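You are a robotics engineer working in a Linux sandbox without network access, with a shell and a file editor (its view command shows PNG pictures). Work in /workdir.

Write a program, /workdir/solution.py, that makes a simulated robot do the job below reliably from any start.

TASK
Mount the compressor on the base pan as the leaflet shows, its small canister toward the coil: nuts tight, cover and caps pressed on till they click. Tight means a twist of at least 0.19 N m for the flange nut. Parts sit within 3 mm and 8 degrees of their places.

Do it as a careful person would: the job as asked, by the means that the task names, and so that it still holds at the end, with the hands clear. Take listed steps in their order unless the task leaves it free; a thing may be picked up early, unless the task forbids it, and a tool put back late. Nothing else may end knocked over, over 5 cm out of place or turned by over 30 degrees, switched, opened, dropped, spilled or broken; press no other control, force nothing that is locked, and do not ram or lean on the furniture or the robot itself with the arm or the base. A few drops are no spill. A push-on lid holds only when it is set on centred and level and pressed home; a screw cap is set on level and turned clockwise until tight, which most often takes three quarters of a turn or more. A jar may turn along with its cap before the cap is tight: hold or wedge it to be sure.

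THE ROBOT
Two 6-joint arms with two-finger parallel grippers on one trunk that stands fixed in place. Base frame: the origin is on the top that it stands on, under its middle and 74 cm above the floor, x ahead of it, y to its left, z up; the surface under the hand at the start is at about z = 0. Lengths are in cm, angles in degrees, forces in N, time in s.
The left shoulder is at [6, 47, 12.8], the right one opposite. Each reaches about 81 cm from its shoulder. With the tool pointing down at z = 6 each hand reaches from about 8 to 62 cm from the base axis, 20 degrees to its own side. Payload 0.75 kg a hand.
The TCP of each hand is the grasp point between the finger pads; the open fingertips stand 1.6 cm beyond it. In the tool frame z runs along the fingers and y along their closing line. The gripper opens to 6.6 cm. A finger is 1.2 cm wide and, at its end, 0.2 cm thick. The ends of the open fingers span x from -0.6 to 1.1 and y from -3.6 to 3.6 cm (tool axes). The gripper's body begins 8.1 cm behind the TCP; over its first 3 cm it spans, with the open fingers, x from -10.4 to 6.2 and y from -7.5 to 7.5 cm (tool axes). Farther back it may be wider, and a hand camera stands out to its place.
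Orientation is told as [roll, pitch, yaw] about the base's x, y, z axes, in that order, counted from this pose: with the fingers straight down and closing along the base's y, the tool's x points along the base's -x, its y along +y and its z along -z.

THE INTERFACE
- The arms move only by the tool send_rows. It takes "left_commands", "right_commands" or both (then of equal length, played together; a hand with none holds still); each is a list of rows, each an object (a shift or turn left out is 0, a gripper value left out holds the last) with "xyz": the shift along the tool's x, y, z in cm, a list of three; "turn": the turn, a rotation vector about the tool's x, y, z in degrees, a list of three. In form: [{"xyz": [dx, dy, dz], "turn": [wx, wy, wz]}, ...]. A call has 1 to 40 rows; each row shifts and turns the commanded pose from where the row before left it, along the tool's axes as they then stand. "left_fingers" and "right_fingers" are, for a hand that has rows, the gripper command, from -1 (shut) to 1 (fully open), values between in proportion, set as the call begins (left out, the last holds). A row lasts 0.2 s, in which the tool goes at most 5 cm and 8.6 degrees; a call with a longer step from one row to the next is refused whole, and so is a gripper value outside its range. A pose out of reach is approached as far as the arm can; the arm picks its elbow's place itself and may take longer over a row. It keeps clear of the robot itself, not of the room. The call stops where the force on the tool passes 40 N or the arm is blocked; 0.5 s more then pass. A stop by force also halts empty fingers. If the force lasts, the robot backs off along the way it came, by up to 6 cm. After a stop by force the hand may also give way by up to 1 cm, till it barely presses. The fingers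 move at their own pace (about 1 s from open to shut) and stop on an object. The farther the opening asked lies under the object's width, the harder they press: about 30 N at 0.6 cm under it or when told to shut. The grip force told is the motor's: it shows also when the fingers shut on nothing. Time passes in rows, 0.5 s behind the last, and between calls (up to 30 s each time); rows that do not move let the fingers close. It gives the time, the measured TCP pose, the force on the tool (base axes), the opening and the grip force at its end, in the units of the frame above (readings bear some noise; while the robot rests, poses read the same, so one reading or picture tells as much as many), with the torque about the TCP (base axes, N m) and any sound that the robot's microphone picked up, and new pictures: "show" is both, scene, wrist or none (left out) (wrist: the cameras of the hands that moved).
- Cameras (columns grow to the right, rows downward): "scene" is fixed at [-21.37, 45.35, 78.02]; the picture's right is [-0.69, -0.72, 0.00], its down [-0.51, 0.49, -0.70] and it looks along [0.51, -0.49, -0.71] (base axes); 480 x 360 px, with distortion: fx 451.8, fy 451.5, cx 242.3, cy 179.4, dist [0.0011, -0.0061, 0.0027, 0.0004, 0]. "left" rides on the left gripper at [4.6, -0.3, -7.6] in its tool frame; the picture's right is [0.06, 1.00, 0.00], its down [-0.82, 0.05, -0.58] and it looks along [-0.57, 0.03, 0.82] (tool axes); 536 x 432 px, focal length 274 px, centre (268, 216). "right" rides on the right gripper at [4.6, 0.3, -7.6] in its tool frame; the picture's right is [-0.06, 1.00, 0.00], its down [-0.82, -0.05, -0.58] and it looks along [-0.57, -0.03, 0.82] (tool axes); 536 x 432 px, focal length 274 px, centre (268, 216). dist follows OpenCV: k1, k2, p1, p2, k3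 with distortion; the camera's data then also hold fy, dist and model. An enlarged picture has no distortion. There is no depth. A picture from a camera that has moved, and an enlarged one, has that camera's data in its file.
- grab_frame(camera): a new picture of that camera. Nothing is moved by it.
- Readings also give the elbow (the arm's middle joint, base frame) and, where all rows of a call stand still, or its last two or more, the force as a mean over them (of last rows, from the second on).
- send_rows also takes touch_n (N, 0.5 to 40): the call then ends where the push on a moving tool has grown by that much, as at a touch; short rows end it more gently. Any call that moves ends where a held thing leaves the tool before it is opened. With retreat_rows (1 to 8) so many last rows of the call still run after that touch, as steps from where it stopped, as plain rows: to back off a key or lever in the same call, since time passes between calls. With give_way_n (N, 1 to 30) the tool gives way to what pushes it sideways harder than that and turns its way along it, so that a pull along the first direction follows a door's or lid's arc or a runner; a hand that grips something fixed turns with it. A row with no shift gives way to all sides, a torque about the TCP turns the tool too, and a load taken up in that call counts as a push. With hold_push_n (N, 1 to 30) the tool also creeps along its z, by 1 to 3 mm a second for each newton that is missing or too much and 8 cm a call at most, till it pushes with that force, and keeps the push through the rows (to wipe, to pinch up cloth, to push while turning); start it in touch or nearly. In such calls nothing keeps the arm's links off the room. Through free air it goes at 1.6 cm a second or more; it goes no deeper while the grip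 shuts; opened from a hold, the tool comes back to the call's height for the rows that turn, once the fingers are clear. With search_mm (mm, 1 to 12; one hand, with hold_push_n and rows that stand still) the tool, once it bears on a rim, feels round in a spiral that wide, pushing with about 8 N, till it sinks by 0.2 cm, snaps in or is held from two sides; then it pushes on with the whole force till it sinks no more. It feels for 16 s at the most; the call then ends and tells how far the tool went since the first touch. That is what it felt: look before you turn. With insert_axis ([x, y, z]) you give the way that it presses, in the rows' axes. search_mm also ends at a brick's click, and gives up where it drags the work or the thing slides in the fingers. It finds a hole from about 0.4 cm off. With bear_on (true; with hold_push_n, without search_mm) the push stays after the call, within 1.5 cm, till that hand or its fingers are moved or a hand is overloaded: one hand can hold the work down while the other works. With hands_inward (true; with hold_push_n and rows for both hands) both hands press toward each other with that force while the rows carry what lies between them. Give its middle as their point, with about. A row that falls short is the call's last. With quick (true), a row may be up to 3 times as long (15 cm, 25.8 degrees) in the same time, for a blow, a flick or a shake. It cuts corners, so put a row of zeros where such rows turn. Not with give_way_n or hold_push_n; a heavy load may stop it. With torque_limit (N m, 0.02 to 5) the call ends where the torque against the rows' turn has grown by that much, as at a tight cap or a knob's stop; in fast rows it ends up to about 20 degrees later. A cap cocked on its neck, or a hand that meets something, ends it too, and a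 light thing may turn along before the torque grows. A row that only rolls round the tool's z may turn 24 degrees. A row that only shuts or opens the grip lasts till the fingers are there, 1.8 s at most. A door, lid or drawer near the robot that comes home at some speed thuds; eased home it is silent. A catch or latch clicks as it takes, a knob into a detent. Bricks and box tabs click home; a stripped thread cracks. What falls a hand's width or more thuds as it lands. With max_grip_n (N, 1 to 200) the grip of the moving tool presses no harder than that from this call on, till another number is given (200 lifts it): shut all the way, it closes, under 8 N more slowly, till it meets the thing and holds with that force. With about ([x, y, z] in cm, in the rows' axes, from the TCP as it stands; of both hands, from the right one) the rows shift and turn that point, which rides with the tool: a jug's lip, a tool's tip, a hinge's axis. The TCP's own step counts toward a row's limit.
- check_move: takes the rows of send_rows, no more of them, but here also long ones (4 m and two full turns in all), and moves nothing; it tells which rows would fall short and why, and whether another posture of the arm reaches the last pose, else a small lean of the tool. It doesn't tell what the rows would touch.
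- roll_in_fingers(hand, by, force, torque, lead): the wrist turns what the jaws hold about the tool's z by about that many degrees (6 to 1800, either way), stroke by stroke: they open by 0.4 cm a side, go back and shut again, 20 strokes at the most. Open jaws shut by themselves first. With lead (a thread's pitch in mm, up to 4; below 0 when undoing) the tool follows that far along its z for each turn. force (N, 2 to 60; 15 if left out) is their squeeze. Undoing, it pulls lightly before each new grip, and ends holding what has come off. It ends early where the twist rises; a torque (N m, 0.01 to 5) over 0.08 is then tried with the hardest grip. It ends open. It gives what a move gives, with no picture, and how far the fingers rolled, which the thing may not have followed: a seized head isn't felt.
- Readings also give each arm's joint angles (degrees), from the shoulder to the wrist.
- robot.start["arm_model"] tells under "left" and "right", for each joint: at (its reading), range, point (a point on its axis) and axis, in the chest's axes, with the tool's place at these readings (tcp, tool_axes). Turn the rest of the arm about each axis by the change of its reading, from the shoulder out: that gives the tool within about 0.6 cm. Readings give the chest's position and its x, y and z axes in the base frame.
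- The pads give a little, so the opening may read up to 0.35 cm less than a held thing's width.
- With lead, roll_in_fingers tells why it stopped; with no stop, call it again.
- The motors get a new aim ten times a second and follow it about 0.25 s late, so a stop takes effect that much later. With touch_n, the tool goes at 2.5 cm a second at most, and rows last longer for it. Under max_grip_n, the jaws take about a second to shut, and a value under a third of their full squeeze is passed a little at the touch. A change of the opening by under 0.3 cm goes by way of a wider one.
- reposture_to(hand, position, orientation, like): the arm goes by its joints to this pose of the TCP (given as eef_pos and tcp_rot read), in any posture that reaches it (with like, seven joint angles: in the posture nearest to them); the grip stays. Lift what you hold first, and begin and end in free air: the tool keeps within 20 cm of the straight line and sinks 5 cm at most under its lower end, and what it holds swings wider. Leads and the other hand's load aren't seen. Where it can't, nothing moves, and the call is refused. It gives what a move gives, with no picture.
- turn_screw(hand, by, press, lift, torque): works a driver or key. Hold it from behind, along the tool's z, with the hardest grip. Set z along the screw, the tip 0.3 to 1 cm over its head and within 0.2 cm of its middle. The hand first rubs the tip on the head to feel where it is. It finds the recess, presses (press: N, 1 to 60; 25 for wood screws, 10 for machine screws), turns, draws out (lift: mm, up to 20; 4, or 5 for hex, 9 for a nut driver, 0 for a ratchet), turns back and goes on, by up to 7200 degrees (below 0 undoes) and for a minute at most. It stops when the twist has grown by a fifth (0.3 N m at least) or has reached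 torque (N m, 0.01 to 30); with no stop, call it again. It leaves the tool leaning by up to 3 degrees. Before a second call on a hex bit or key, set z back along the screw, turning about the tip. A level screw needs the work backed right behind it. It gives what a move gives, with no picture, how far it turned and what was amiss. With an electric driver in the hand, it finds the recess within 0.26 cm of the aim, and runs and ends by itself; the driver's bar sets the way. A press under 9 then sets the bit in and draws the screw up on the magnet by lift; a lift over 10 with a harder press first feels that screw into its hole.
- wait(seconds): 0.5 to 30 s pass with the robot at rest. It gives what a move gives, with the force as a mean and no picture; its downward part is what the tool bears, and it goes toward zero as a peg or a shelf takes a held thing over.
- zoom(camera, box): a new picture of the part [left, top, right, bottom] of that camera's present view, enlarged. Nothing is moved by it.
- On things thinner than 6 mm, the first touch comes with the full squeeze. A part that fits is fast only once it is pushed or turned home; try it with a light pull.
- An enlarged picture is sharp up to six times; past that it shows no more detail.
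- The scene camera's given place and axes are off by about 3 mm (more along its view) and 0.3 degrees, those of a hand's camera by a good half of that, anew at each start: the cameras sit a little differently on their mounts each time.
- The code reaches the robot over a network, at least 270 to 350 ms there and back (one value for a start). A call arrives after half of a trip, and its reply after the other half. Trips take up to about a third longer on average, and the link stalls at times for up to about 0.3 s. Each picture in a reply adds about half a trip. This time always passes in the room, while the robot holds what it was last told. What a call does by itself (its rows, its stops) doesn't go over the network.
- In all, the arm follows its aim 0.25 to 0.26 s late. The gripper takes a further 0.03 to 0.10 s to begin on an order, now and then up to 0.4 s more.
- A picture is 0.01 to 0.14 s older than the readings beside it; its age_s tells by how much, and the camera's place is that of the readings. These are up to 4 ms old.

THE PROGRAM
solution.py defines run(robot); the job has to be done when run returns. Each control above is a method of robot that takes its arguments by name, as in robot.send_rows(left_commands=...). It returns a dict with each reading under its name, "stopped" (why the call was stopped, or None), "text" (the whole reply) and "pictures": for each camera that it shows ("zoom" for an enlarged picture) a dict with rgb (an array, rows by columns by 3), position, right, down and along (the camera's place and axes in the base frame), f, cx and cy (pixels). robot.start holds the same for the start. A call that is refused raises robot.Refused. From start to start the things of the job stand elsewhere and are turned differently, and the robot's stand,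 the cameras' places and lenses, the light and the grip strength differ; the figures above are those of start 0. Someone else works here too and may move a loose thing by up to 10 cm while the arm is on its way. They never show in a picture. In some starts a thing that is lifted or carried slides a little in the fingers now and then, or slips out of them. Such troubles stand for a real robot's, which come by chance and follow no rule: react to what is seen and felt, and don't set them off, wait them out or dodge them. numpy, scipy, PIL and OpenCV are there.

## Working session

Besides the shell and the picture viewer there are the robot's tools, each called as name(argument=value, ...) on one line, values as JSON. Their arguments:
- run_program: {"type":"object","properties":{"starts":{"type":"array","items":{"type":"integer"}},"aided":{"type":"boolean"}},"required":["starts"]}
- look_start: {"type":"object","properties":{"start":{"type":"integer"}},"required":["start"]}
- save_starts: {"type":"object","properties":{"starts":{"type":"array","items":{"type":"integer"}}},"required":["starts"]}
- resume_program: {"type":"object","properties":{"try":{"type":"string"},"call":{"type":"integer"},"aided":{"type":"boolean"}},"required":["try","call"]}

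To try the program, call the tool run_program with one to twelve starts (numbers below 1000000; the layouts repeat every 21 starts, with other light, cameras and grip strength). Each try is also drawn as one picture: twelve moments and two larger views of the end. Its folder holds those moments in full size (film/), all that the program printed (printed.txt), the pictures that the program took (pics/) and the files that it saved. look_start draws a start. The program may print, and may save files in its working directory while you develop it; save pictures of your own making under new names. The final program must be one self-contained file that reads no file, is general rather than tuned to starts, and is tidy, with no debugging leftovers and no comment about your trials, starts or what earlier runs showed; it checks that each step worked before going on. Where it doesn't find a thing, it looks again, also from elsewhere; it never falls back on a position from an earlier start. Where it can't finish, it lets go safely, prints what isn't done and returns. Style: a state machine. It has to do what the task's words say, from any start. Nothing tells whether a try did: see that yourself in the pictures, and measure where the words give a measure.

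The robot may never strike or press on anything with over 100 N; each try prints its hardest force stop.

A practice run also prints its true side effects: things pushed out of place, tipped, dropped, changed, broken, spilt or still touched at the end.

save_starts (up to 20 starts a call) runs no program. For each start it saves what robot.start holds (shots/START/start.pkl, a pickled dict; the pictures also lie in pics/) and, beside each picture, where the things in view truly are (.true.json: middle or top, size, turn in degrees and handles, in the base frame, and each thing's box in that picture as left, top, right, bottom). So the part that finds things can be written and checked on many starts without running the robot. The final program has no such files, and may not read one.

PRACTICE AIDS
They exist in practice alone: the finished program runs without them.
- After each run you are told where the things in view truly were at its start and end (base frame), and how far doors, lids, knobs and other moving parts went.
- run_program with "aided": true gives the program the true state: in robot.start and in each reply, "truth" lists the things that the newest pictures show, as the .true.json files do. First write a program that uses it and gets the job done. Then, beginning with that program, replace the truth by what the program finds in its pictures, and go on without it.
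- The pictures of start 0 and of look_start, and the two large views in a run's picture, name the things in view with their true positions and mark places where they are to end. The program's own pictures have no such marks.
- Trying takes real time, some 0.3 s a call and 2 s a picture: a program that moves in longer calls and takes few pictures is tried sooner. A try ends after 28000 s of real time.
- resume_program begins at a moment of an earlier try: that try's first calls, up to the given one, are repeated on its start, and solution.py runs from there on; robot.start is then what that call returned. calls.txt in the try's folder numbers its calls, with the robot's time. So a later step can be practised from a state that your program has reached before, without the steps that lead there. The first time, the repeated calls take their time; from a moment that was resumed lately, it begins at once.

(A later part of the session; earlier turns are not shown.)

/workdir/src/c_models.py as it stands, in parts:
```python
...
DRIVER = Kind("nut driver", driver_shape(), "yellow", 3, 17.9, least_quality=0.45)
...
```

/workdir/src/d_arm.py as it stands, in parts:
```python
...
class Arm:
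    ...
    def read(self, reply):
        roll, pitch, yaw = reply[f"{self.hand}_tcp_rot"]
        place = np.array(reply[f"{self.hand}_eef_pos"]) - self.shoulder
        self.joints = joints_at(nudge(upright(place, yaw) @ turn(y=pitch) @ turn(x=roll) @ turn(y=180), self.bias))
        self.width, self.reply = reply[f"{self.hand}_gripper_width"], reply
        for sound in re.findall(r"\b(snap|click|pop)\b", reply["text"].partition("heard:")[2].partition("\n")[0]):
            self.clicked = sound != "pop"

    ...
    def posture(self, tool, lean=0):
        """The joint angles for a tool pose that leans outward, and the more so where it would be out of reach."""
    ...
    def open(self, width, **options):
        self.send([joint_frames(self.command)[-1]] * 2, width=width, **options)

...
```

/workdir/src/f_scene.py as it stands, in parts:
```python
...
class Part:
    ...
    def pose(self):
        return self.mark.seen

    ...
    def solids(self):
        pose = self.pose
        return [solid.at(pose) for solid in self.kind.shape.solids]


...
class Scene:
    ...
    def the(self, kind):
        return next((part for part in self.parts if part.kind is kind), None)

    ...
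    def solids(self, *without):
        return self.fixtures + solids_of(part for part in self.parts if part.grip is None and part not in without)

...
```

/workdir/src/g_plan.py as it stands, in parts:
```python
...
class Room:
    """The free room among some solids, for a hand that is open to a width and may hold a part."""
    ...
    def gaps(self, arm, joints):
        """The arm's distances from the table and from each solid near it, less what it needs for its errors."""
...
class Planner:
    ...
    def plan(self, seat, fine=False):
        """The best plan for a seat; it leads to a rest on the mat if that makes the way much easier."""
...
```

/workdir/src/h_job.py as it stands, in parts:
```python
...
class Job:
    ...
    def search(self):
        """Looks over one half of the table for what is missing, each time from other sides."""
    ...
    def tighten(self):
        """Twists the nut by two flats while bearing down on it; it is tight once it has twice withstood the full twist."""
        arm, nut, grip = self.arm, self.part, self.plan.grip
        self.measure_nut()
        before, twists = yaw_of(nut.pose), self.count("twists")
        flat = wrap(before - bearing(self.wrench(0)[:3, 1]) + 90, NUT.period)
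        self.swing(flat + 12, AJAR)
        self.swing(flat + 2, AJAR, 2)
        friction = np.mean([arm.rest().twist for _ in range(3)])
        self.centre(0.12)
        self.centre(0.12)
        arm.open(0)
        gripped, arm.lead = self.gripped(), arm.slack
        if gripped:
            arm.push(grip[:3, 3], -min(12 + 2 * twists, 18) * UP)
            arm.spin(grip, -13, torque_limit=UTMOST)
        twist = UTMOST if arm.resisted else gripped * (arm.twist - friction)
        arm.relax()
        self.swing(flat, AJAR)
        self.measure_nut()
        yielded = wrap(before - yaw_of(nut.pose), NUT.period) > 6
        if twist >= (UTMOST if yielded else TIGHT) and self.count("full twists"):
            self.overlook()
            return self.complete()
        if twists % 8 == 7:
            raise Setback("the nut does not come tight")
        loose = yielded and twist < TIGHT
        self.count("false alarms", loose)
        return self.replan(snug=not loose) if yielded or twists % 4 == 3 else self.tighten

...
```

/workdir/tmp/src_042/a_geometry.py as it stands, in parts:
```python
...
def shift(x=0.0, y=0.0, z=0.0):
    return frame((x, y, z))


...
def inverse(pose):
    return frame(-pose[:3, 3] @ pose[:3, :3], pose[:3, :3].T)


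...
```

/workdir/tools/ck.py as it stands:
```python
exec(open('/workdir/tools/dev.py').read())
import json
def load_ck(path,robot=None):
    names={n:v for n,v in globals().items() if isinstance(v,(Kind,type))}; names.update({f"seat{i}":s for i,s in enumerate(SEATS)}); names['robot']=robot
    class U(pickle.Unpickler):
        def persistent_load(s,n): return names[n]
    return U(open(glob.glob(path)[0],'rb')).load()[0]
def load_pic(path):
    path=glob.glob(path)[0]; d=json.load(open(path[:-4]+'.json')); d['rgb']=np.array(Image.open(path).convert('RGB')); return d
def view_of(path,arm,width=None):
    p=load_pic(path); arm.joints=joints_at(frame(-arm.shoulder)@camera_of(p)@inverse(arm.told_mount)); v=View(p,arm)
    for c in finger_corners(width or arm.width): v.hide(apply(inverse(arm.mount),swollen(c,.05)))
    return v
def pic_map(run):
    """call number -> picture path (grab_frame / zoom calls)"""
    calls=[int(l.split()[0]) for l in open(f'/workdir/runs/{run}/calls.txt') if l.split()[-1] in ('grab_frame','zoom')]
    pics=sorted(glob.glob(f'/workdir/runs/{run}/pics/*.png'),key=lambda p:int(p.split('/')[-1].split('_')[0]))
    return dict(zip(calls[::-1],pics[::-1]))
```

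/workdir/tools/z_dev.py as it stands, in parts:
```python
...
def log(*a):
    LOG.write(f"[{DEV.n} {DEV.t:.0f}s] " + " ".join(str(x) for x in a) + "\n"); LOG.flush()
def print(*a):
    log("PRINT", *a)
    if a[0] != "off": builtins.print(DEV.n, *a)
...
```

View /workdir/tmp/m.png

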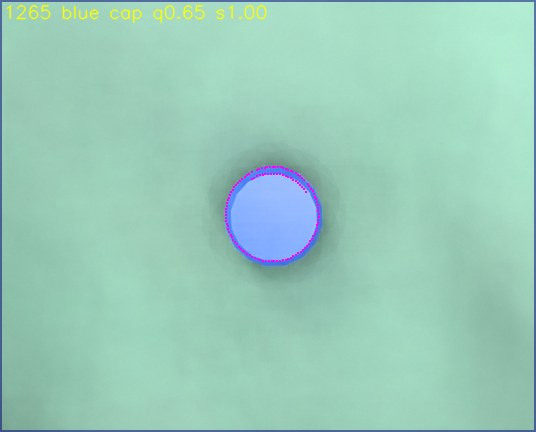

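```bash
cd /workdir && cat src/b_fit.py; sed -n 40,175p src/a_geometry.py
```

```text
# ---------------------------------------------------------------- fitting shapes to pictures

class Shape:
    """The edges by which a thing shows in a picture, and the solids that it is made of."""

    def __init__(self, spacing=0.1):
        self.spacing = spacing
        self.points = self.tangents = self.facings = np.zeros((0, 3))
        self.barrels, self.solids = [], []

    def add(self, points, tangents, facings=0.0):
        self.points, self.tangents = np.r_[self.points, points], np.r_[self.tangents, tangents]
        self.facings = np.r_[self.facings, facings * np.ones_like(points)]
        return self

    def ring(self, radius, z, x=0.0, y=0.0, side=0):
        """A level circle; with a side of 1 or -1 only its near or its far half shows."""
        outward = circle(1.0, count=max(16, int(2 * np.pi * radius / self.spacing)))
        return self.add(radius * outward + (x, y, z), np.cross(UP, outward), side * outward)

    def line(self, start, end, count=0):
        start, way = np.array(start, float), np.subtract(end, start)
        length = np.linalg.norm(way)
        count = count or max(3, int(length / self.spacing))
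        return self.add(start + np.outer((np.arange(count) + 1) / (count + 1), way), np.tile(way / length, (count, 1)))

    def loop(self, corners):
        for start, end in zip(corners, np.roll(corners, 1, axis=0)):
            self.line(start, end)
        return self

    def barrel(self, radius, z0, z1, x=0.0, y=0.0):
        """An upright cylinder that shows by its two sides."""
        self.barrels.append((radius, z0, z1, x, y))
        return self.solid(cylinder(radius, z0, z1, x, y))

    def solid(self, corners):
        self.solids.append(Solid(corners))
        return self

    def edges(self, eye):
        """The points and tangents of the edges that are seen from a place."""
        facing = (self.facings * (eye - self.points)).sum(axis=1) >= 0
        points, tangents = [self.points[facing]], [self.tangents[facing]]
        for radius, z0, z1, x, y in self.barrels:
            heights = np.linspace(z0, z1, max(3, int((z1 - z0) / self.spacing / 2)) + 2)[1:-1]
            distance = apart(eye, (x, y))
            for side in (-1, 1) if distance > radius + 0.12 * abs(eye[2] - z1) else ():
                angle = np.arctan2(eye[1] - y, eye[0] - x) + side * np.arccos(radius / distance)
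                points.append([x + radius * np.cos(angle), y + radius * np.sin(angle), 0] + np.outer(heights, UP))
                tangents.append(np.tile(UP, (len(heights), 1)))
        points, tangents = np.concatenate(points), np.concatenate(tangents)
        seen = np.ones(len(points), bool)
        for solid in self.solids:
            seen &= ~solid.hides(points, eye)
        return points[seen], tangents[seen]


@dataclass
class Stance:
    """How an arm stood when its camera took a picture."""
    arm: "Arm"
    joints: np.ndarray
    load: float

    @property
    def camera(self):
        return self.arm.true_frames(self.joints, self.load)[-1] @ self.arm.mount


class View(Stance):
    """A picture of a hand's camera, with what is known to stand in front of things in it."""

    def __init__(self, picture, arm):
        super().__init__(arm, arm.joints, arm.load)
        self.stance = Stance(arm, self.joints, self.load)
        self.rgb = np.asarray(picture["rgb"], np.float32)
        self.smooth = cv2.GaussianBlur(self.rgb, (0, 0), 0.8)
        self.f, self.centre = picture["f"], np.array([picture["cx"], picture["cy"]]) - 0.5
        self.clear = np.zeros(self.rgb.shape[:2], np.uint8)
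        self.clear[2:-2, 2:-2] = 1
        self.blockers = []

    def project(self, points):
        return self.centre + self.f * points[..., :2] / np.maximum(points[..., 2:], 0.3)

    def on_level(self, pixels, z):
        """Where the rays of some pixels come down to a height."""
        flat, camera = (np.asarray(pixels, float) - self.centre) / self.f, self.camera
        rays = np.concatenate([flat, np.ones_like(flat[..., :1])], axis=-1) @ camera[:3, :3].T
        return camera[:3, 3] + rays * (z - camera[2, 3]) / np.minimum(rays[..., 2:], -1e-3)

    def hide(self, corners):
        """Masks a convex body, given by its corners in the camera's frame."""
        ahead, behind = corners[corners[:, 2] > 0.5], corners[corners[:, 2] <= 0.5][:, None]
        if len(ahead):
            cut = ahead + (behind - ahead) * (0.5 - ahead[:, 2:]) / (behind - ahead)[..., 2:]
            pixels = self.project(np.r_[ahead, cut.reshape(-1, 3)])
            cv2.fillConvexPoly(self.clear, cv2.convexHull(pixels.round().astype(np.int32)), 0)

    @staticmethod
    def at(image, pixels):
        index = np.rint(pixels).astype(int)
        return image[index[..., 1].clip(0, image.shape[0] - 1), index[..., 0].clip(0, image.shape[1] - 1)]

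    def trace(self, shape, pose):
        """A shape's edges at a pose in the camera's frame: points, pixels and normals."""
        points, tangents = shape.edges(inverse(pose)[:3, 3])
        points, tangents = apply(pose, points), tangents @ pose[:3, :3].T
        seen = points[:, 2] > 1
        for solid in self.blockers:
            seen &= ~solid.hides(points, np.zeros(3), 0.06)
        pixels = self.project(points[seen])
        along = self.project(points[seen] + 0.01 * tangents[seen]) - pixels
        return points[seen], pixels, along[:, ::-1] * (1, -1) / (np.linalg.norm(along, axis=1, keepdims=True) + 1e-12)

    def edge_maps(self, cell):
        """How much each pixel looks like an edge, for each of twelve directions."""
        blur = max(0.8, cell / 2)
        image = cv2.GaussianBlur(self.rgb, (0, 0), blur)
        gx, gy = (cv2.Sobel(image, cv2.CV_32F, *axis) * (blur + 0.5) / 8 for axis in ((1, 0), (0, 1)))
        xx, xy, yy = ((a * b).sum(axis=2) for a, b in ((gx, gx), (gx, gy), (gy, gy)))
        maps = []
        for angle in np.arange(12) * np.pi / 12:
            c, s = np.float32(np.cos(angle)), np.float32(np.sin(angle))
            share = (c * c * xx + 2 * c * s * xy + s * s * yy) / (xx + yy + 1e-3)
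            maps.append(np.where(self.clear, share ** 4 * (xx + yy) / (xx + yy + 60), np.float32(0.25)))
        return np.array(maps)

    def variants(self, shape, pose, steps, cell):
        """Those of some nudges of a pose that differ in more than their place in the picture."""
        marks = shape.points[::1 + len(shape.points) // 20]
        ray, poses, looks = apply(pose, marks).mean(axis=0), [], np.full((1, len(marks), 2), np.inf)
        for step in steps:
            variant = nudge(pose, step)
            middle = apply(variant, marks).mean(axis=0)
            variant = frame(ray * (middle @ ray) / (ray @ ray) - middle) @ variant
            look = self.project(apply(variant, marks))
            if np.square(looks - look).mean(axis=(1, 2)).min() > cell ** 2:
                poses, looks = poses + [variant], np.r_[looks, [look]]
        return poses

    def search(self, shape, guesses, covariance, keep):
        """Slides variants of each guess across the picture; gives the best matches, each with its guess."""
        steps = np.random.default_rng(0).multivariate_normal(np.zeros(6), 1.5 * covariance, 20 + 400 // len(guesses))
        steps[0] = 0
        scatter = self.project(np.array([apply(nudge(guesses[0], step), shape.points.mean(axis=0)) for step in steps]))
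        span = np.clip(2.5 * scatter.std(axis=0).max(), 3, 150)
        cell = max(1.0, span / 18)
        ticks = np.arange(-np.ceil(span / cell), np.ceil(span / cell) + 1) * cell
        offsets = np.stack(np.meshgrid(ticks, ticks), axis=-1).reshape(-1, 2)
        maps, found = self.edge_maps(cell), []
        for guess in guesses:
            for pose in self.variants(shape, guess, steps, cell):
                points, pixels, normals = self.trace(shape, pose)
                if len(points) < 8:
                    continue
                some = slice(None, None, 1 + len(points) // 150)
                layer = np.rint(np.arctan2(normals[some, 1], normals[some, 0]) * 12 / np.pi).astype(int) % 12
                index = np.rint(pixels[some] + offsets[:, None]).astype(int)
                scores = maps[layer, index[..., 1].clip(0, maps.shape[1] - 1), index[..., 0].clip(0, maps.shape[2] - 1)]
                scores = scores.mean(axis=1) - 0.03 * (offsets ** 2).sum(axis=1) / span ** 2
                found.append((scores.max(), shift(*offsets[scores.argmax()] * points[:, 2].mean() / self.f) @ pose, guess))
        return [match[1:] for match in sorted(found, key=lambda match: -match[0])[:keep]]

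    def nearest_edges(self, pixels, normals, reach):
        """How far along its normal each pixel lies from an edge, and how clear that edge is."""
        steps = np.arange(-reach - 2, reach + 3)
        along = normals[:, ::-1] * (1, -1)
        profile = 0
        for side in (-1.5, 0, 1.5):
            grid = (pixels + side * along)[:, None] + steps[:, None] * normals[:, None]
            profile = profile + cv2.remap(self.smooth, grid.astype(np.float32), None, cv2.INTER_LINEAR,
                                          borderMode=cv2.BORDER_REPLICATE) / 3
        slope = np.linalg.norm(profile[:, 2:] - profile[:, :-2], axis=2) / 2
        before, here, after = slope[:, :-2], slope[:, 1:-1], slope[:, 2:]
        merit = (here >= before) * (here > after) * np.sqrt(here) * np.exp(-(steps[2:-2] / reach) ** 2)
        best = np.arange(len(pixels)), merit.argmax(axis=1)
        bend = np.minimum(before[best] - 2 * here[best] + after[best], -1e-6)
        offsets = steps[2:-2][best[1]] + np.clip((before[best] - after[best]) / (2 * bend), -0.5, 0.5)
        return offsets, (merit[best] > 0) * here[best] ** 2 / (here[best] ** 2 + 9)

    def refine(self, shape, pose, guess, covariance):
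        """Draws a pose onto the picture's edges, while its covariance holds it to the guess."""
        firmness = np.linalg.inv(covariance)
        scale = self.f / max(apply(pose, shape.points.mean(axis=0))[2], 3)
        noise = max(0.5, 0.009 * scale)
        for width in (10, 7, 5, 4, 3, 3, 3):
            points, pixels, normals = self.trace(shape, pose)
            shown = self.at(self.clear, pixels) > 0
            if shown.sum() < 8:
                return Fit(self.stance, pose, guess)
            points, pixels, normals = points[shown], pixels[shown], normals[shown]
            offsets, clarity = self.nearest_edges(pixels, normals, int(np.ceil(width * noise)))
            pull = np.c_[normals, -(normals * points[:, :2]).sum(axis=1) / points[:, 2]] * self.f / points[:, 2:]
            slopes = np.c_[pull, np.radians(np.cross(points - pose[:3, 3], pull))]
            worth = min(1.0, 30 / len(points), shape.spacing * scale / 3) / noise ** 2
            strain, step = firmness @ gap(pose, guess), np.zeros(6)
            for _ in range(5):
                weights = worth * clarity / (1 + ((offsets - slopes @ step) / (0.35 * width * noise)) ** 2) ** 2
                normal, right = slopes.T @ (weights[:, None] * slopes), slopes.T @ (weights * offsets)
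                step = np.linalg.solve(normal + firmness, right + strain)
            pose = nudge(pose, step)
        quality = np.mean(clarity * (np.abs(offsets - slopes @ step) < 2 * noise))
        whole = len(shape.edges(inverse(pose)[:3, 3])[0])
        return Fit(self.stance, pose, guess, quality, len(points) / max(whole, len(points)), normal, right - normal @ step)

    def fit(self, shape, guesses, covariance, keep=4):
        """The best fit of a shape near any of some poses in the camera's frame."""
        fits = [self.refine(shape, pose, guess, covariance) for pose, guess in self.search(shape, guesses, covariance, keep)]
        return max(fits, key=lambda fit: fit.quality * np.sqrt(fit.shown), default=Fit(self.stance, guesses[0], guesses[0]))


@dataclass
class Fit:
    """A shape's pose in a camera's frame, with the normal equations that the edges give for it."""
    stance: Stance
    pose: np.ndarray
    guess: np.ndarray
    quality: float = 0.0
    shown: float = 0.0
    normal: np.ndarray = None
    right: np.ndarray = None

    def shows(self, kind):
        return self.quality > kind.least_quality and self.shown > 0.25

    def or_better(self, other, lead):
        return other if other.quality > self.quality + lead else self


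    pose[:3, :3], pose[:3, 3] = axes[:3, :3], place
    return pose


def shift(x=0.0, y=0.0, z=0.0):
    return frame((x, y, z))


def turn(x=0.0, y=0.0, z=0.0):
    return frame(axes=rotation((x, y, z)))


def inverse(pose):
    return frame(-pose[:3, 3] @ pose[:3, :3], pose[:3, :3].T)


def apply(pose, points):
    return np.asarray(points, float) @ pose[:3, :3].T + pose[:3, 3]


def small_pose(step):
    """The pose for a step of three shifts and a rotation vector."""
    return frame(step[:3], rotation(step[3:]))


def step_of(pose):
    return np.r_[pose[:3, 3], rotation_vector(pose)]


def nudge(pose, step):
    """A pose shifted along, and turned in its place about, the axes that it is given in."""
    return frame(pose[:3, 3] + step[:3], rotation(step[3:]) @ pose[:3, :3])


def gap(start, end):
    """The nudge that leads from one pose to another."""
    return np.r_[end[:3, 3] - start[:3, 3], rotation_vector(end[:3, :3] @ start[:3, :3].T)]


def twice(pose):
    """The matrix that carries a step from a pose's axes into those that the pose is given in."""
    return np.kron(np.eye(2), pose[:3, :3])


def wrap(angle, period=360.0):
    return (angle + period / 2) % period - period / 2


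def bearing(vector):
    return np.degrees(np.arctan2(vector[1], vector[0]))


def yaw_of(pose):
    return bearing(pose[:3, 0])


def tilt_of(pose):
    return np.degrees(np.arccos(np.clip(pose[2, 2], -1, 1)))


def upright(place, yaw=0.0):
    return frame(place, rotation((0, 0, yaw)))


def apart(a, b):
    """The distance between two places as seen from above."""
    return float(np.hypot(a[0] - b[0], a[1] - b[1]))


def camera_of(picture):
    left, _, right = np.linalg.svd(np.array([picture["right"], picture["down"], picture["along"]]).T)
    return frame(picture["position"], left @ right)


def circle(radius, z=0.0, x=0.0, y=0.0, count=20):
    angles = np.arange(count) * 2 * np.pi / count
    return np.c_[x + radius * np.cos(angles), y + radius * np.sin(angles), np.full(count, z)]


def rectangle(x0, x1, y0, y1, z):
    return np.array([[x0, y0, z], [x1, y0, z], [x1, y1, z], [x0, y1, z]], float)


def cylinder(radius, z0, z1, x=0.0, y=0.0, count=16):
    return np.r_[circle(radius, z0, x, y, count), circle(radius, z1, x, y, count)]


def box(x0, x1, y0, y1, z0, z1):
    return np.r_[rectangle(x0, x1, y0, y1, z0), rectangle(x0, x1, y0, y1, z1)]


def swollen(corners, margin):
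    return (corners[:, None] + box(*(-margin, margin) * 3)).reshape(-1, 3)


def skin(corners, spacing):
    """Points all over the surface of a convex body."""
    count = int(2 * np.ptp(corners, axis=0).max() / spacing) + 1
    shares = np.array([(i, j, count - i - j) for i in range(count + 1) for j in range(count + 1 - i)]) / count
    points = (shares @ corners[ConvexHull(corners).simplices]).reshape(-1, 3)
    return np.r_[corners, points[np.unique(np.rint(points / spacing), axis=0, return_index=True)[1]]]


class Solid:
    """A convex body, given by its corners."""

    def __init__(self, corners):
        hull = ConvexHull(corners)
        self.corners, self.planes = hull.points[hull.vertices], np.unique(hull.equations.round(6), axis=0)
        self.middle = self.corners.mean(axis=0)
        self.radius = np.linalg.norm(self.corners - self.middle, axis=1).max()

    def at(self, pose):
        moved, normals = copy.copy(self), self.planes[:, :3] @ pose[:3, :3].T
        moved.corners, moved.middle = apply(pose, self.corners), apply(pose, self.middle)
        moved.planes = np.c_[normals, self.planes[:, 3] - normals @ pose[:3, 3]]
        return moved

    def distance(self, points):
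        """A lower bound of each point's distance; it is below zero inside."""
        return (points @ self.planes[:, :3].T + self.planes[:, 3]).max(axis=-1)

    def hides(self, points, eye, margin=-0.02):
        start = points @ self.planes[:, :3].T + self.planes[:, 3] - margin
        slope = (eye - points) @ self.planes[:, :3].T
        crossing = -start / np.where(slope == 0, 1e-12, slope)
        enter = np.where(slope < 0, crossing, 0).max(axis=1)
        leave = np.where(slope >= 0, crossing, 1).min(axis=1)
        return enter < leave
```

```bash
cd /workdir && cat > tmp/d39.py <<'E'
exec(open('tools/ck.py').read())
np.set_printoptions(suppress=True,precision=2,linewidth=200)
job=load_ck('runs/048_start39/ck_0157_approach.pkl'); arm=job.plan.arm; part=job.part
print(part.pose[:3,3], job.scene.the(DRIVER).pose[:3,3])
for w in (6.6,3.8):
  room=Room(job.scene.solids(),w)
  for z in (0,3,4.5,6,8,10,12,14,16,18,20):
    t=shift(z=z)@part.pose@inverse(job.plan.grip); j=arm.posture(t); g=room.gaps(arm,j); print(w,z,g.min().round(2),end=' | ')
  print()
E
python3 tmp/d39.py
```

```text
[ 28.61 -47.23   0.  ] [ 33.32 -48.65  -0.04]
6.6 0 -0.21 | 6.6 3 0.19 | 6.6 4.5 0.19 | 6.6 6 0.66 | 6.6 8 0.4 | 6.6 10 0.04 | 6.6 12 0.04 | 6.6 14 0.04 | 6.6 16 0.04 | 6.6 18 0.93 | 6.6 20 2.44 | 
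3.8 0 0.16 | 3.8 3 0.97 | 3.8 4.5 0.97 | 3.8 6 0.97 | 3.8 8 0.82 | 3.8 10 0.82 | 3.8 12 0.82 | 3.8 14 0.81 | 3.8 16 0.98 | 3.8 18 1.29 | 3.8 20 2.5 | 
```

```bash
cd /workdir && for s in 35 30 24 31 32 22 23 25 27 28 33; do echo "== $s"; grep -h -E "TWIST" runs/048_start$s/log.txt | sed -E 's/ +/ /g; s/friction/f/; s/firedFalse//; s/trim0.00//' | awk '{printf "%s%s(%s) ", $4, ($6=="firedTrue"?"!":""), $1} END {print ""}'; grep -m1 -o " g[0-9.]* e" runs/048_start$s/log.txt; done; grep -h "!!" runs/048_*/log.txt | grep -v -E "snap|torque" | cut -c1-260 | head -30
```

```text
== 35
0.17([492) 0.24([507) 0.08([523) 0.28([539) 0.29([888) 0.33([925) 0.19([1193) 0.18([1209) 0.21([1224) 0.06([1240) 0.18([1273) 0.20([1289) 0.13([1305) 0.11([1321) 0.23([1348) 
 g24.0 e
== 30
-0.16!([460) 0.40([476) -0.10!([677) -0.10!([693) 0.25([962) 0.43([1024) -0.12!([1073) 
 g32.9 e
== 24
-0.07!([575) -0.04!([591) -0.20!([751) 0.21([767) 0.10([996) -0.20!([1011) 0.31([1027) 
 g30.9 e
== 31
0.09([506) 0.32([573) 0.24([589) 0.35([795) -0.11!([811) 0.26([1135) 0.22([1151) 
 g21.9 e
== 32
0.35([491) 0.31([507) 0.02!([684) -0.09!([700) 0.21([967) 0.20([983) 0.15([999) 0.23([1015) 
 g25.5 e
== 22
0.14([551) -0.10!([615) -0.11!([631) -0.15!([813) -0.14!([829) 0.24([1131) 0.27([1147) 
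 g25.9 e
== 23
0.29([539) 0.39([553) -0.29!([721) -0.27!([737) -0.11!([982) 0.29([998) 
 g29.2 e
== 25
0.30([464) 0.30([478) -0.22!([663) -0.18!([677) 0.21([966) 0.32([982) 
 g32.6 e
== 27
-0.10!([533) -0.09!([549) -0.02!([722) -0.17!([738) 0.26([980) 0.20([995) -0.05!([1011) 
 g33.2 e
== 28
0.29([446) -0.11!([461) 0.20([683) 0.31([698) -0.13!([712) 0.22([963) 0.34([977) 
 g28.1 e
== 33
0.36([682) 0.39([698) -0.19!([874) 0.36([890) 
 g29.2 e
[765 1598s]    !! ['stopped in row 13 (right hand): the held thing left the tool; the commanded pose is now the measured one']
[237 410s]    !! ['heard: thud', 'stopped in row 13 (left hand): the held thing left the tool; the commanded pose is now the measured one']
[955 2110s]    !! ['stopped in row 4 (right hand): the held thing left the tool; the commanded pose is now the measured one']
[357 691s]    !! ['stopped in row 5 (left hand): the held thing left the tool; the commanded pose is now the measured one']
[1050 2337s]    !! ['stopped in row 4 (left hand): the held thing left the tool; the commanded pose is now the measured one']
[623 1307s]    !! ['heard: thud', 'stopped in row 40 (right hand): the held thing left the tool; the commanded pose is now the measured one']
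[916 1927s]    !! ['stopped in row 4 (right hand): the held thing left the tool; the commanded pose is now the measured one']
```

```bash
cd /workdir && for s in 22 24 35; do echo == $s; grep -E "fit (compressor|flange nut|grommet)" runs/048_start$s/log.txt | grep -E "truth\[.*, (8\.7|3\.[1-8]|1\.5)\]" | sed -E 's/^\[([0-9]+) .*fit (.)[a-z ]* q.*truth(\[[^]]*\]).*/\1\2\3/' | tr -d ' ' | awk -F'[' '{if ($2!=p) printf "%s ", $0; p=$2} END {print ""}'; done
```

```text
== 22
62g[30.3,-28.3,3.4] 91g[31.9,5.0,1.5] 112g[16.7,-24.5,3.4] 141g[23.2,0.1,1.5] 162g[8.9,-2.8,3.4] 192g[31.9,-5.0,1.5] 244c[28.6,0.1,8.7] 281f[14.4,-15.1,3.1] 300f[31.9,5.0,3.8] 325f[31.6,5.2,3.8] 340f[31.3,5.4,3.7] 357f[31.0,5.6,3.6] 374f[30.8,5.7,3.6] 390f[30.6,5.8,3.5] 407f[30.5,5.8,3.5] 424f[30.3,5.8,3.4] 440f[30.2,5.8,3.4] 457f[30.0,5.8,3.3] 474f[29.9,5.9,3.2] 490f[29.8,5.8,3.2] 507f[29.8,5.7,3.1] 524f[29.8,5.5,3.1] 530c[27.1,0.2,8.7] 534f[29.8,5.5,3.1] 555f[29.8,5.6,3.1] 563c[27.1,0.2,8.7] 567f[29.8,5.6,3.1] 590f[29.7,5.7,3.1] 595c[27.0,0.3,8.7] 599f[29.7,5.7,3.1] 619f[29.6,5.7,3.1] 640c[26.9,0.4,8.7] 660f[14.0,-32.8,3.1] 681f[21.6,-0.4,3.8] 707f[21.7,-0.3,3.7] 722f[21.7,-0.2,3.5] 736f[21.7,-0.2,3.3] 751f[21.7,-0.3,3.2] 772f[21.4,-0.1,3.1] 783f[21.4,-0.3,3.1] 792c[26.7,0.5,8.7] 796f[21.4,-0.3,3.1] 833f[21.4,-0.1,3.1] 838c[26.7,0.6,8.7] 861f[38.0,-21.7,3.1] 881f[30.7,-4.0,3.8] 907f[30.5,-4.5,3.8] 924f[30.5,-4.5,3.7] 941f[30.4,-4.6,3.6] 957f[30.3,-4.6,3.6] 974f[30.3,-4.6,3.5] 991f[30.2,-4.6,3.4] 1008f[30.1,-4.7,3.4] 1025f[30.0,-4.7,3.3] 1040f[30.0,-4.8,3.2] 1055f[29.9,-4.8,3.1] 1072f[29.8,-4.9,3.1] 1106f[29.7,-5.0,3.1] 1111c[25.9,-0.2,8.7] 1115f[29.7,-5.0,3.1] 1156c[25.9,-0.2,8.7] 
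== 24
61g[16.5,-32.2,3.5] 91g[31.9,5.1,1.5] 111g[17.1,-9.4,3.6] 141g[23.2,0.1,1.5] 162g[44.7,-12.1,3.7] 191g[32.0,-4.9,1.5] 251c[28.6,0.1,8.7] 275f[43.3,-23.6,3.1] 312f[13.0,0.0,3.2] 338f[32.0,5.2,3.8] 362f[31.8,5.2,3.8] 376f[31.5,5.4,3.7] 391f[31.3,5.5,3.6] 406f[31.2,5.6,3.6] 421f[31.1,5.7,3.5] 437f[30.9,5.6,3.4] 453f[30.8,5.5,3.4] 469f[30.7,5.6,3.3] 485f[30.5,5.6,3.3] 501f[30.4,5.6,3.2] 518f[30.2,5.6,3.1] 533f[30.1,5.7,3.1] 550f[29.9,5.7,3.1] 555c[27.1,0.4,8.7] 559f[29.9,5.7,3.1] 579f[30.0,5.7,3.1] 595f[29.9,5.7,3.1] 600c[27.1,0.4,8.7] 625f[45.2,-28.4,3.3] 649f[21.8,-0.2,3.8] 677f[21.9,0.0,3.6] 693f[22.0,0.1,3.4] 708f[22.1,0.2,3.2] 722f[22.1,0.2,3.1] 731c[27.4,0.7,8.7] 735f[22.1,0.2,3.1] 755f[22.1,0.3,3.1] 771f[22.1,0.4,3.1] 776c[27.4,0.9,8.7] 825f[31.2,-4.0,3.8] 851f[31.2,-4.0,3.7] 867f[31.2,-4.1,3.6] 884f[31.1,-4.1,3.5] 901f[31.0,-4.2,3.4] 918f[31.0,-4.2,3.3] 935f[31.0,-4.2,3.2] 951f[31.0,-4.2,3.1] 959f[30.9,-4.3,3.1] 970f[30.8,-4.4,3.1] 975c[27.1,0.4,8.7] 979f[30.8,-4.4,3.1] 1031f[30.7,-4.5,3.1] 1036c[27.0,0.4,8.7] 
== 35
61g[20.5,-26.1,3.3] 94g[21.9,0.0,1.5] 116g[-3.0,-14.7,3.5] 147g[13.2,-4.9,1.5] 167g[5.8,-21.7,3.5] 195g[21.9,-10.0,1.5] 222c[9.8,21.3,8.7] 247c[18.6,-4.9,8.7] 268f[27.4,-22.9,3.1] 289f[21.9,0.0,3.8] 312f[21.9,0.1,3.7] 325f[21.7,0.0,3.7] 337f[21.7,0.0,3.6] 350f[21.6,0.0,3.6] 362f[21.6,0.1,3.5] 375f[21.6,0.0,3.5] 387f[21.6,0.0,3.4] 399f[21.5,0.1,3.4] 411f[21.5,0.0,3.3] 423f[21.5,0.0,3.2] 448f[21.4,0.0,3.1] 461f[21.4,0.1,3.1] 470c[18.2,-5.0,8.7] 474f[21.4,0.1,3.1] 496f[21.4,0.0,3.1] 511f[21.3,0.0,3.1] 548c[18.1,-5.0,8.7] 567f[35.6,3.3,3.2] 586f[12.8,-5.3,3.8] 616f[12.8,-5.2,3.8] 633f[12.9,-5.0,3.7] 646f[12.9,-5.3,3.7] 661f[12.9,-5.7,3.6] 677f[13.0,-5.6,3.6] 694f[13.1,-5.3,3.5] 708f[13.2,-5.6,3.5] 723f[13.3,-5.5,3.4] 737f[13.3,-5.8,3.4] 752f[13.3,-5.8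,3.3] 767f[13.3,-5.8,3.2] 782f[13.3,-5.9,3.2] 796f[13.4,-5.8,3.1] 812f[13.5,-5.8,3.1] 826f[13.5,-6.0,3.1] 843f[13.5,-6.2,3.1] 859f[13.5,-6.4,3.1] 865c[18.7,-5.8,8.7] 871f[13.5,-6.4,3.1] 902c[18.7,-5.8,8.7] 908f[13.5,-6.4,3.1] 936c[18.7,-5.8,8.7] 959f[36.9,-14.7,3.1] 979f[22.6,-10.5,3.8] 1004f[22.7,-10.5,3.7] 1021f[22.7,-10.2,3.7] 1036f[22.6,-10.3,3.6] 1048f[22.5,-10.4,3.5] 1063f[22.4,-10.4,3.4] 1095f[22.5,-10.4,3.3] 1110f[22.4,-10.5,3.2] 1123f[22.4,-10.5,3.1] 1136f[22.3,-10.6,3.1] 1140f[22.3,-10.5,3.1] 1167f[22.4,-10.5,3.1] 1172c[18.5,-5.8,8.7] 1176f[22.4,-10.5,3.1] 1213f[22.3,-10.6,3.1] 1252c[18.5,-5.9,8.7] 1257f[22.3,-10.6,3.1] 1309f[22.3,-10.7,3.1] 1352f[22.2,-10.8,3.1] 1357c[18.4,-6.0,8.7] 
```

```bash
cd /workdir && python3 - <<'E'
import glob,re
for s in (35,30,24,31,32,22,23,25,27,28,33):
    L=open(f'runs/048_start{s}/log.txt').read().split('\n'); out=[]
    def yaw(i,d):
        while 0<=i<len(L):
            m=re.search(r'fit flange nut.*truth\[.*?\] yaw(-?[\d.]+)',L[i])
            if m: return float(m.group(1))
            i+=d
    for i,l in enumerate(L):
        if 'TWIST' in l:
            m=re.search(r'TWIST (\S+) friction(\S+) fired(\w)',l)
            out.append(f"{m.group(1)}{'!' if m.group(3)=='T' else ''}/{m.group(2)}:{yaw(i,-1):.0f}>{yaw(i,1):.0f}")
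        if 'STATE choose flange' in l and out and out[-1]!='|': out.append('|')
    print(s,*out)
E
W=200 tools/lg 048_start23 228 262 | head -40; tools/mv 048_start23 230 240 | cut -c1-220; W=200 tools/lg 048_start31 617 660 | head -24
```

```text
35 0.17/0.08:2>-2 0.24/0.09:-2>-3 0.08/0.07:-3>-6 0.28/0.01:-6>-6 | 0.29/0.05:61>51 0.33/0.07:51>43 | 0.19/0.03:56>56 0.18/0.03:56>55 0.21/0.06:55>55 0.06/0.06:55>53 0.18/0.08:53>53 0.20/0.06:53>52 0.13/0.06:52>52 0.11/0.06:52>52 | 0.23/0.05:52>51 |
30 -0.16!/0.03:40>39 0.40/0.08:39>39 | -0.10!/0.12:46>45 -0.10!/0.13:45>45 | 0.25/0.11:-128>-133 0.43/0.10:-133>-134 -0.12!/0.12:-134>-134 |
24 -0.07!/0.03:98>96 -0.04!/0.00:96>96 | -0.20!/0.15:73>73 0.21/0.14:73>72 | 0.10/0.14:152>150 -0.20!/0.15:150>150 0.31/0.10:150>149 |
31 0.09/0.07:-135>-145 0.32/0.05:90>90 0.24/0.06:90>89 | 0.35/0.08:-95>-96 -0.11!/0.13:-96>-97 | 0.26/0.07:-8>-9 0.22/0.03:-9>-10 |
32 0.35/0.06:49>48 0.31/0.05:48>47 | 0.02!/0.04:-108>-108 -0.09!/0.13:-108>-109 | 0.21/0.05:37>36 0.20/0.08:36>36 0.15/0.07:36>36 0.23/0.07:36>35 |
22 0.14/0.05:-75>-81 -0.10!/0.05:-117>-116 -0.11!/0.07:-116>-116 | -0.15!/0.12:-96>-96 -0.14!/0.08:-96>-97 | 0.24/0.06:58>58 0.27/0.06:58>57 |
23 0.29/0.08:-129>-129 0.39/0.10:-129>-130 | -0.29!/0.10:-111>-111 -0.27!/0.14:-111>-111 | -0.11!/0.09:-70>-72 0.29/0.08:-72>-73 |
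25 0.30/0.08:-175>-176 0.30/0.08:-176>-176 | -0.22!/0.12:-128>-132 -0.18!/0.10:-132>-133 | 0.21/0.09:-15>-16 0.32/0.10:-16>-17 |
27 -0.10!/0.08:104>103 -0.09!/0.05:103>102 | -0.02!/0.04:117>117 -0.17!/0.08:117>116 | 0.26/0.08:167>165 0.20/0.09:165>164 -0.05!/0.09:164>164 |
28 0.29/0.06:112>111 -0.11!/0.07:111>111 | 0.20/0.10:94>93 0.31/0.05:93>92 -0.13!/0.12:92>92 | 0.22/0.06:-129>-129 0.34/0.08:-129>-130 |
33 0.36/0.07:-133>-136 0.39/0.07:-136>-137 | -0.19!/0.09:143>143 0.36/0.11:143>141 |
[230] lower 8 miss [0.02 0.04 -0.01] lead [0.64 0.4 0.72 0.16 -0.2 0.69]
[233] fit compressor q0.73 s0.81 at[34.98 20.56 0.04] yaw163.4 tilt0.3 truth[36.4, 20.9, 6.4] yaw74.0 tilt0 err[-1.46 -0.34 0.04]
[233] STATE carry compressor left w5.56
[236] fit compressor q0.72 s0.81 at[34.82 20.66 2.06] yaw163.4 tilt0.4 truth[36.3, 21.0, 8.4] yaw74.0 tilt1 err[-1.46 -0.38 0.06]
[237] !! ['heard: thud', 'stopped in row 13 (left hand): the held thing left the tool; the commanded pose is now the measured one']
[237] PRINT compressor, carry: the arm was stopped on its way
[237] STATE recover compressor left w0.0
[240] STATE choose compressor left w2.43
[240] STATE search compressor left w2.43
[259] fit compressor q0.71 s0.85 at[32.19 21.8 0.02] yaw167.3 tilt0.1 truth[33.7, 22.3, 6.4] yaw78.0 tilt0 err[-1.51 -0.5 0.02]
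[259] fit compressor q0.66 s0.90 at[32.16 21.92 0.03] yaw167.4 tilt0.1 truth[33.7, 22.3, 6.4] yaw78.0 tilt0 err[-1.53 -0.38 0.03]
[259] fit compressor q0.70 s0.96 at[32.08 21.85 0.09] yaw167.4 tilt0.1 truth[33.7, 22.3, 6.4] yaw78.0 tilt0 err[-1.63 -0.44 0.09]
[259] STATE choose compressor left w6.56
[259] STATE approach compressor left w6.56 cost0.1 stroke0.0 lean10 to seat3
230 l rows2 [-0.11 0.01 0.44 0. 0. 0. ] pos[36.11 20.39 7.87] F[0.8 -1.4 2.5] T[0.04 0.12 0.09] w6.59 g0.0
 glide [0.04 -0.02 -0.45] went [0.07 -0.08 -0.46 -0. 0. -0.01] lead [0.64 0.4 0.72 0.16 -0.2 0.69]
231 l rows2 [0. 0. 0. 0. 0. 0.] {'left_fingers': -1.0} pos[36.11 20.4 7.85] F[0.4 -1.6 5.6] T[0.34 -0.18 0.12] w5.56 g28.6
234 l rows10 [0.03 -0.11 -4.14 0.2 -2.4 0.2 ] pos[36.02 20.46 9.81] F[0.5 -0.5 -12.0] T[-0.06 -0.21 0.08] w5.56 g28.8
237 l rows40 [-21.1 -0.19 -9.57 -16.5 -5.5 131.8 ] pos[36.47 17.97 19.56] F[4.5 -4.2 2.4] T[-0.11 -0.04 -0.1] w0.0 g19.8 stopped in row 13 (left hand): the held thing left the tool; the commanded pose
238 l rows3 [0. 0. 0. 0. 0. 0.] pos[36.45 18.02 19.51] F[5.1 -4.8 1.6] T[-0.11 -0.02 -0.1] w0.0 g20.1
239 l rows2 [0. 0. 0. 0. 0. 0.] {'left_fingers': -0.2727272727272727} pos[36.43 18.08 19.3] F[4.4 -4.1 0.9] T[0.02 0.01 -0.09] w2.43 g0.2
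240 l rows12 [0.23 -0.02 -2.51 0. 0.6 0.2 ] pos[36.25 18.25 22.0] F[-6.5 5.6 -4.7] T[-0.15 -0.09 0.04] w2.43 g0.0
[619] fit flange nut q0.74 s0.61 at[47.18 -39.94 -0.26] yaw13.4 tilt0.5 truth[46.9, -40.4, 0.5] yaw-137.0 tilt0 err[0.28 0.46 -0.26]
[619] STATE carry flange nut right w1.24
[622] fit flange nut q0.75 s0.61 at[47.22 -39.98 2.37] yaw13.8 tilt1.0 truth[47.0, -40.4, 3.1] yaw-137.0 tilt0 err[0.22 0.41 -0.23]
[623] !! ['heard: thud', 'stopped in row 40 (right hand): the held thing left the tool; the commanded pose is now the measured one']
[623] PRINT flange nut, carry: the arm was stopped on its way
[623] STATE recover flange nut right w0.02
[626] STATE choose flange nut right w2.4
[626] STATE approach flange nut right w2.4 cost2.1 stroke0.0 lean20 to seat5
[630] fit flange nut q0.63 s1.00 at[18.04 -25.15 -0. ] yaw-6.2 tilt0.0 truth[18.1, -25.4, 0.5] yaw-159.0 tilt0 err[-0.06 0.25 -0. ]
[630] STATE grasp flange nut right w6.62 cost2.0 stroke0.0 lean20 to seat5
[634] fit flange nut q0.74 s1.00 at[18.05 -25.12 -0.02] yaw-6.7 tilt0.1 truth[18.1, -25.4, 0.5] yaw-159.0 tilt0 err[-0.05 0.28 -0.02]
[639] lower 4 miss [0.01 -0. 0.02] lead [0.12 0.37 0.57 0.2 -0.2 -0.16]
[642] fit flange nut q0.85 s0.61 at[17.98 -25.16 -0.28] yaw-6.5 tilt0.9 truth[18.1, -25.5, 0.5] yaw-158.0 tilt0 err[-0.12 0.35 -0.28]
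[642] STATE carry flange nut right w1.24
[645] fit flange nut q0.82 s0.61 at[17.97 -24.94 2.25] yaw-6.3 tilt1.3 truth[18.1, -25.3, 3.0] yaw-157.0 tilt0 err[-0.12 0.36 -0.25]
[646] STATE align flange nut right w1.24
[648] fit landmark q0.92 s0.70 at[30.13 -4.57 0.22] yaw2.7 tilt0.1 
[650] fit flange nut q0.83 s0.61 at[20.35 -7.23 5.19] yaw63.5 tilt0.9 truth[20.7, -7.4, 5.9] yaw-87.0 tilt1 err[-0.34 0.16 -0.21]
[650] STATE insert flange nut right w1.24
[655] lower 4 miss [0.12 -0.03 0.03] lead [-0.42 0.6 0.4 -0.06 -0.05 -0.21]
[659] lower 4 miss [-0.03 -0.02 -0.04] lead [0.41 0.75 0.63 -0.16 -0.16 0.47]
[659] STATE release flange nut right w1.24
[660] push [0. 0. 0.] at [22.35 -5. 3.2 ] F [-1.0, 2.9, -0.4] lead [0.02 -0.04 0.01 -0.1 -0.08 0.35]
```

```bash
cd /workdir && grep -l "thud" runs/*/log.txt; W=200 tools/lg 048_start31 820 880 | grep -E "STATE|fit flange" | head -12; tools/mv 048_start31 622 625 | cut -c1-200; for r in $(grep -l "thud" runs/04[0-2]*/log.txt); do grep -A28 -m1 thud $r | cut -c1-200 | sed -E 's/moved\[[^]]*\]//; s/ +/ /g'; done | head -50
```

```text
runs/040_start0/log.txt
runs/048_start23/log.txt
runs/048_start31/log.txt
[820] STATE choose flange nut right w6.61
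[820] STATE search flange nut right w6.61
[839] STATE choose flange nut right w6.61
[839] STATE approach flange nut right w6.61 cost5.4 stroke0.0 lean29 to seat6
[843] fit flange nut q0.82 s1.00 at[32.57 -12.65 0.5 ] yaw39.1 tilt0.0 truth[32.7, -13.0, 1.2] yaw9.0 tilt0 err[-0.13 0.35 -0.2 ]
[843] STATE approach flange nut right w6.61 cost5.9 stroke0.0 lean36 to seat6
[847] fit flange nut q0.82 s0.75 at[32.59 -12.58 0.47] yaw39.3 tilt0.0 truth[32.7, -13.0, 1.2] yaw9.0 tilt0 err[-0.11 0.42 -0.23]
[847] STATE grasp flange nut right w6.61 cost6.0 stroke0.0 lean36 to seat6
[851] fit flange nut q0.88 s1.00 at[32.64 -12.55 0.54] yaw39.3 tilt0.1 truth[32.7, -13.0, 1.2] yaw9.0 tilt0 err[-0.06 0.45 -0.16]
[859] fit flange nut q0.68 s0.59 at[32.61 -12.64 0.57] yaw39.4 tilt0.7 truth[32.7, -13.0, 1.2] yaw8.0 tilt0 err[-0.1 0.36 -0.13]
[859] STATE carry flange nut right w1.2
[862] fit flange nut q0.75 s0.59 at[32.74 -12.49 3.16] yaw38.8 tilt0.6 truth[32.8, -12.9, 3.8] yaw8.0 tilt0 err[-0.06 0.4 -0.14]
623 r rows40 [-14.86 24.33 -19.81 36.9 -3.7 -125.4 ] pos[31.74 -13.89 20.79] F[-4.6 -8.1 -4.5] T[0.05 -0.03 0.1] w0.02 g17.4 stopped in row 40 (right hand): the held thing left the tool; the commanded
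624 r rows3 [0. 0. 0. 0. 0. 0.] pos[31.77 -13.9 20.8] F[-4.7 -8.0 -3.2] T[0.05 -0.08 0.13] w0.02 g16.7
625 r rows2 [0. 0. 0. 0. 0. 0.] {'right_fingers': -0.2727272727272727} pos[31.83 -13.81 20.81] F[1.6 2.6 1.9] T[-0.09 0.0 -0.06] w2.4 g0.0
[348 684s] !! ['heard: thud', 'stopped in row 18 (left hand): the held thing left the tool; the commanded pose is now the measured one']
[348 684s] PRINT flange nut, carry: the arm was stopped on its way
[348 684s] STATE recover flange nut left w0.0 cpu103
[351 691s] STATE choose flange nut left w1.18 cpu103
[351 691s] STATE approach flange nut left w1.18 cost5.6 stroke0.0 lean-20 to seat4 cpu106
[352 696s] PRINT flange nut, approach: there is no free way
[352 696s] STATE recover flange nut left w6.54 cpu107
[355 703s] STATE choose flange nut left w6.54 cpu107
[355 703s] STATE approach flange nut left w6.54 cost5.6 stroke0.0 lean-20 to seat4 cpu111
[356 708s] PRINT flange nut, approach: there is no free way
[356 708s] STATE recover flange nut left w6.54 cpu111
```

```bash
cd /workdir && python3 - <<'E'
import glob,re,numpy as np
# carry durations and peak heights cannot be read from moves; list rows per carry
for f in sorted(glob.glob('runs/048_*/log.txt'))[:12]:
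    L=[l for l in open(f) if 'STATE' in l]; out=[]
    for a,b in zip(L,L[1:]):
        if 'STATE carry' in a:
            t=lambda l:int(re.search(r' (\d+)s\]',l).group(1)); out.append(f"{a.split()[4][:3]}{t(b)-t(a)}")
    print(f.split('/')[1],*out)
E
cat tools/dev.py | head -60
```

```text
048_start22 gro13 gro13 gro13 com27 fla15 fla12 fla11 ove13 ter18 ter12 blu14 red12
048_start23 gro14 gro12 gro12 gro7 com15 com25 fla14 fla10 fla10 fla12 ove13 ter20 blu14 red13 red7
048_start24 gro13 gro13 gro14 com20 fla14 fla18 fla14 fla13 ove18 ter14 blu14 red12
048_start25 gro10 gro10 gro12 com20 fla18 fla17 fla14 ove18 ter19 blu11 red15
048_start27 gro12 gro12 gro12 gro15 com36 fla17 fla19 fla18 ove22 ter12 ter12 blu21 red10
048_start28 gro15 gro23 gro11 com35 fla21 fla15 fla12 ove18 ter30 blu10 red13
048_start30 gro15 gro12 gro11 com18 fla17 fla12 fla10 ove19 ter19 blu13 red21
048_start31 gro19 gro14 gro14 com32 fla18 fla14 fla11 fla8 ove19 ter23
048_start32 gro14 gro19 gro19 com27 fla15 fla11 fla11 ove13 ter13 ter13 blu24 red16
048_start33 gro14 gro7 gro11 gro11 gro12 com23 com15 com14 com24 com34 fla17 fla17 fla12
048_start35 gro11 gro27 gro13 com27 fla18 fla15 fla11 ove11 ter28 blu13 red12
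048_start39 gro11 gro7 gro9
import sys,glob,pickle
for f in sorted(glob.glob('/workdir/src/[a-y]_*.py')): exec(compile(open(f).read(),f,'exec'))
np.set_printoptions(suppress=True,precision=3,linewidth=170)
from PIL import Image
def campose(pic):
    U,_,V=np.linalg.svd(np.array([pic['right'],pic['down'],pic['along']]).T)
    return frame(pic['position'],U@V)
def draw(view,items,scale=1,text=None):
    im=np.ascontiguousarray(view.rgb.clip(0,255).astype(np.uint8)); im[view.clear==0]=im[view.clear==0]//2+np.array([0,0,60],np.uint8)
    im=cv2.resize(im,None,fx=scale,fy=scale,interpolation=cv2.INTER_CUBIC)
    for k,(s,p) in enumerate(items):
        for u in view.trace(s,p)[1]:
            x,y=np.floor((u+.5)*scale).astype(int)
            if 0<=x<im.shape[1] and 0<=y<im.shape[0]: im[y:y+2,x:x+2]=[(255,255,0),(255,0,255),(0,255,255)][k%3]
    if text: cv2.putText(im,text,(3,14),0,.45,(255,255,0),1,cv2.LINE_AA)
    return im
def sheet(ims,cols,out='/workdir/tmp/m.png'):
    h=max(i.shape[0] for i in ims);w=max(i.shape[1] for i in ims)
    M=np.zeros((h*((len(ims)+cols-1)//cols),w*cols,3),np.uint8)
    for k,i in enumerate(ims): M[h*(k//cols):h*(k//cols)+i.shape[0],w*(k%cols):w*(k%cols)+i.shape[1]]=i
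    Image.fromarray(M).save(out)
def onplane(pic,u,z):
    C=campose(pic); d=C[:3,:3]@np.array([(u[0]-pic['cx'])/pic['f'],(u[1]-pic['cy'])/pic['f'],1]); return C[:3,3]+d*(z-C[2,3])/d[2]
def plot(series,w=1500,h=170,title=''):
    im=np.full((h,w,3),255,np.uint8); lo=min(np.min(s) for s in series); hi=max(np.max(s) for s in series)+1e-9
    for s,c in zip(series,[(200,0,0),(0,0,220),(0,150,0),(0,0,0)]):
        P=np.c_[np.linspace(5,w-5,len(s)),h-6-(np.array(s)-lo)/(hi-lo)*(h-12)].round().astype(np.int32); cv2.polylines(im,[P],False,c,1,cv2.LINE_AA)
        for p in P: cv2.circle(im,tuple(p),1,c,-1)
    cv2.putText(im,f'{title} {lo:.2f}..{hi:.2f}',(3,14),0,.45,(0,0,0),1,cv2.LINE_AA); im[-1]=0
    return im
```

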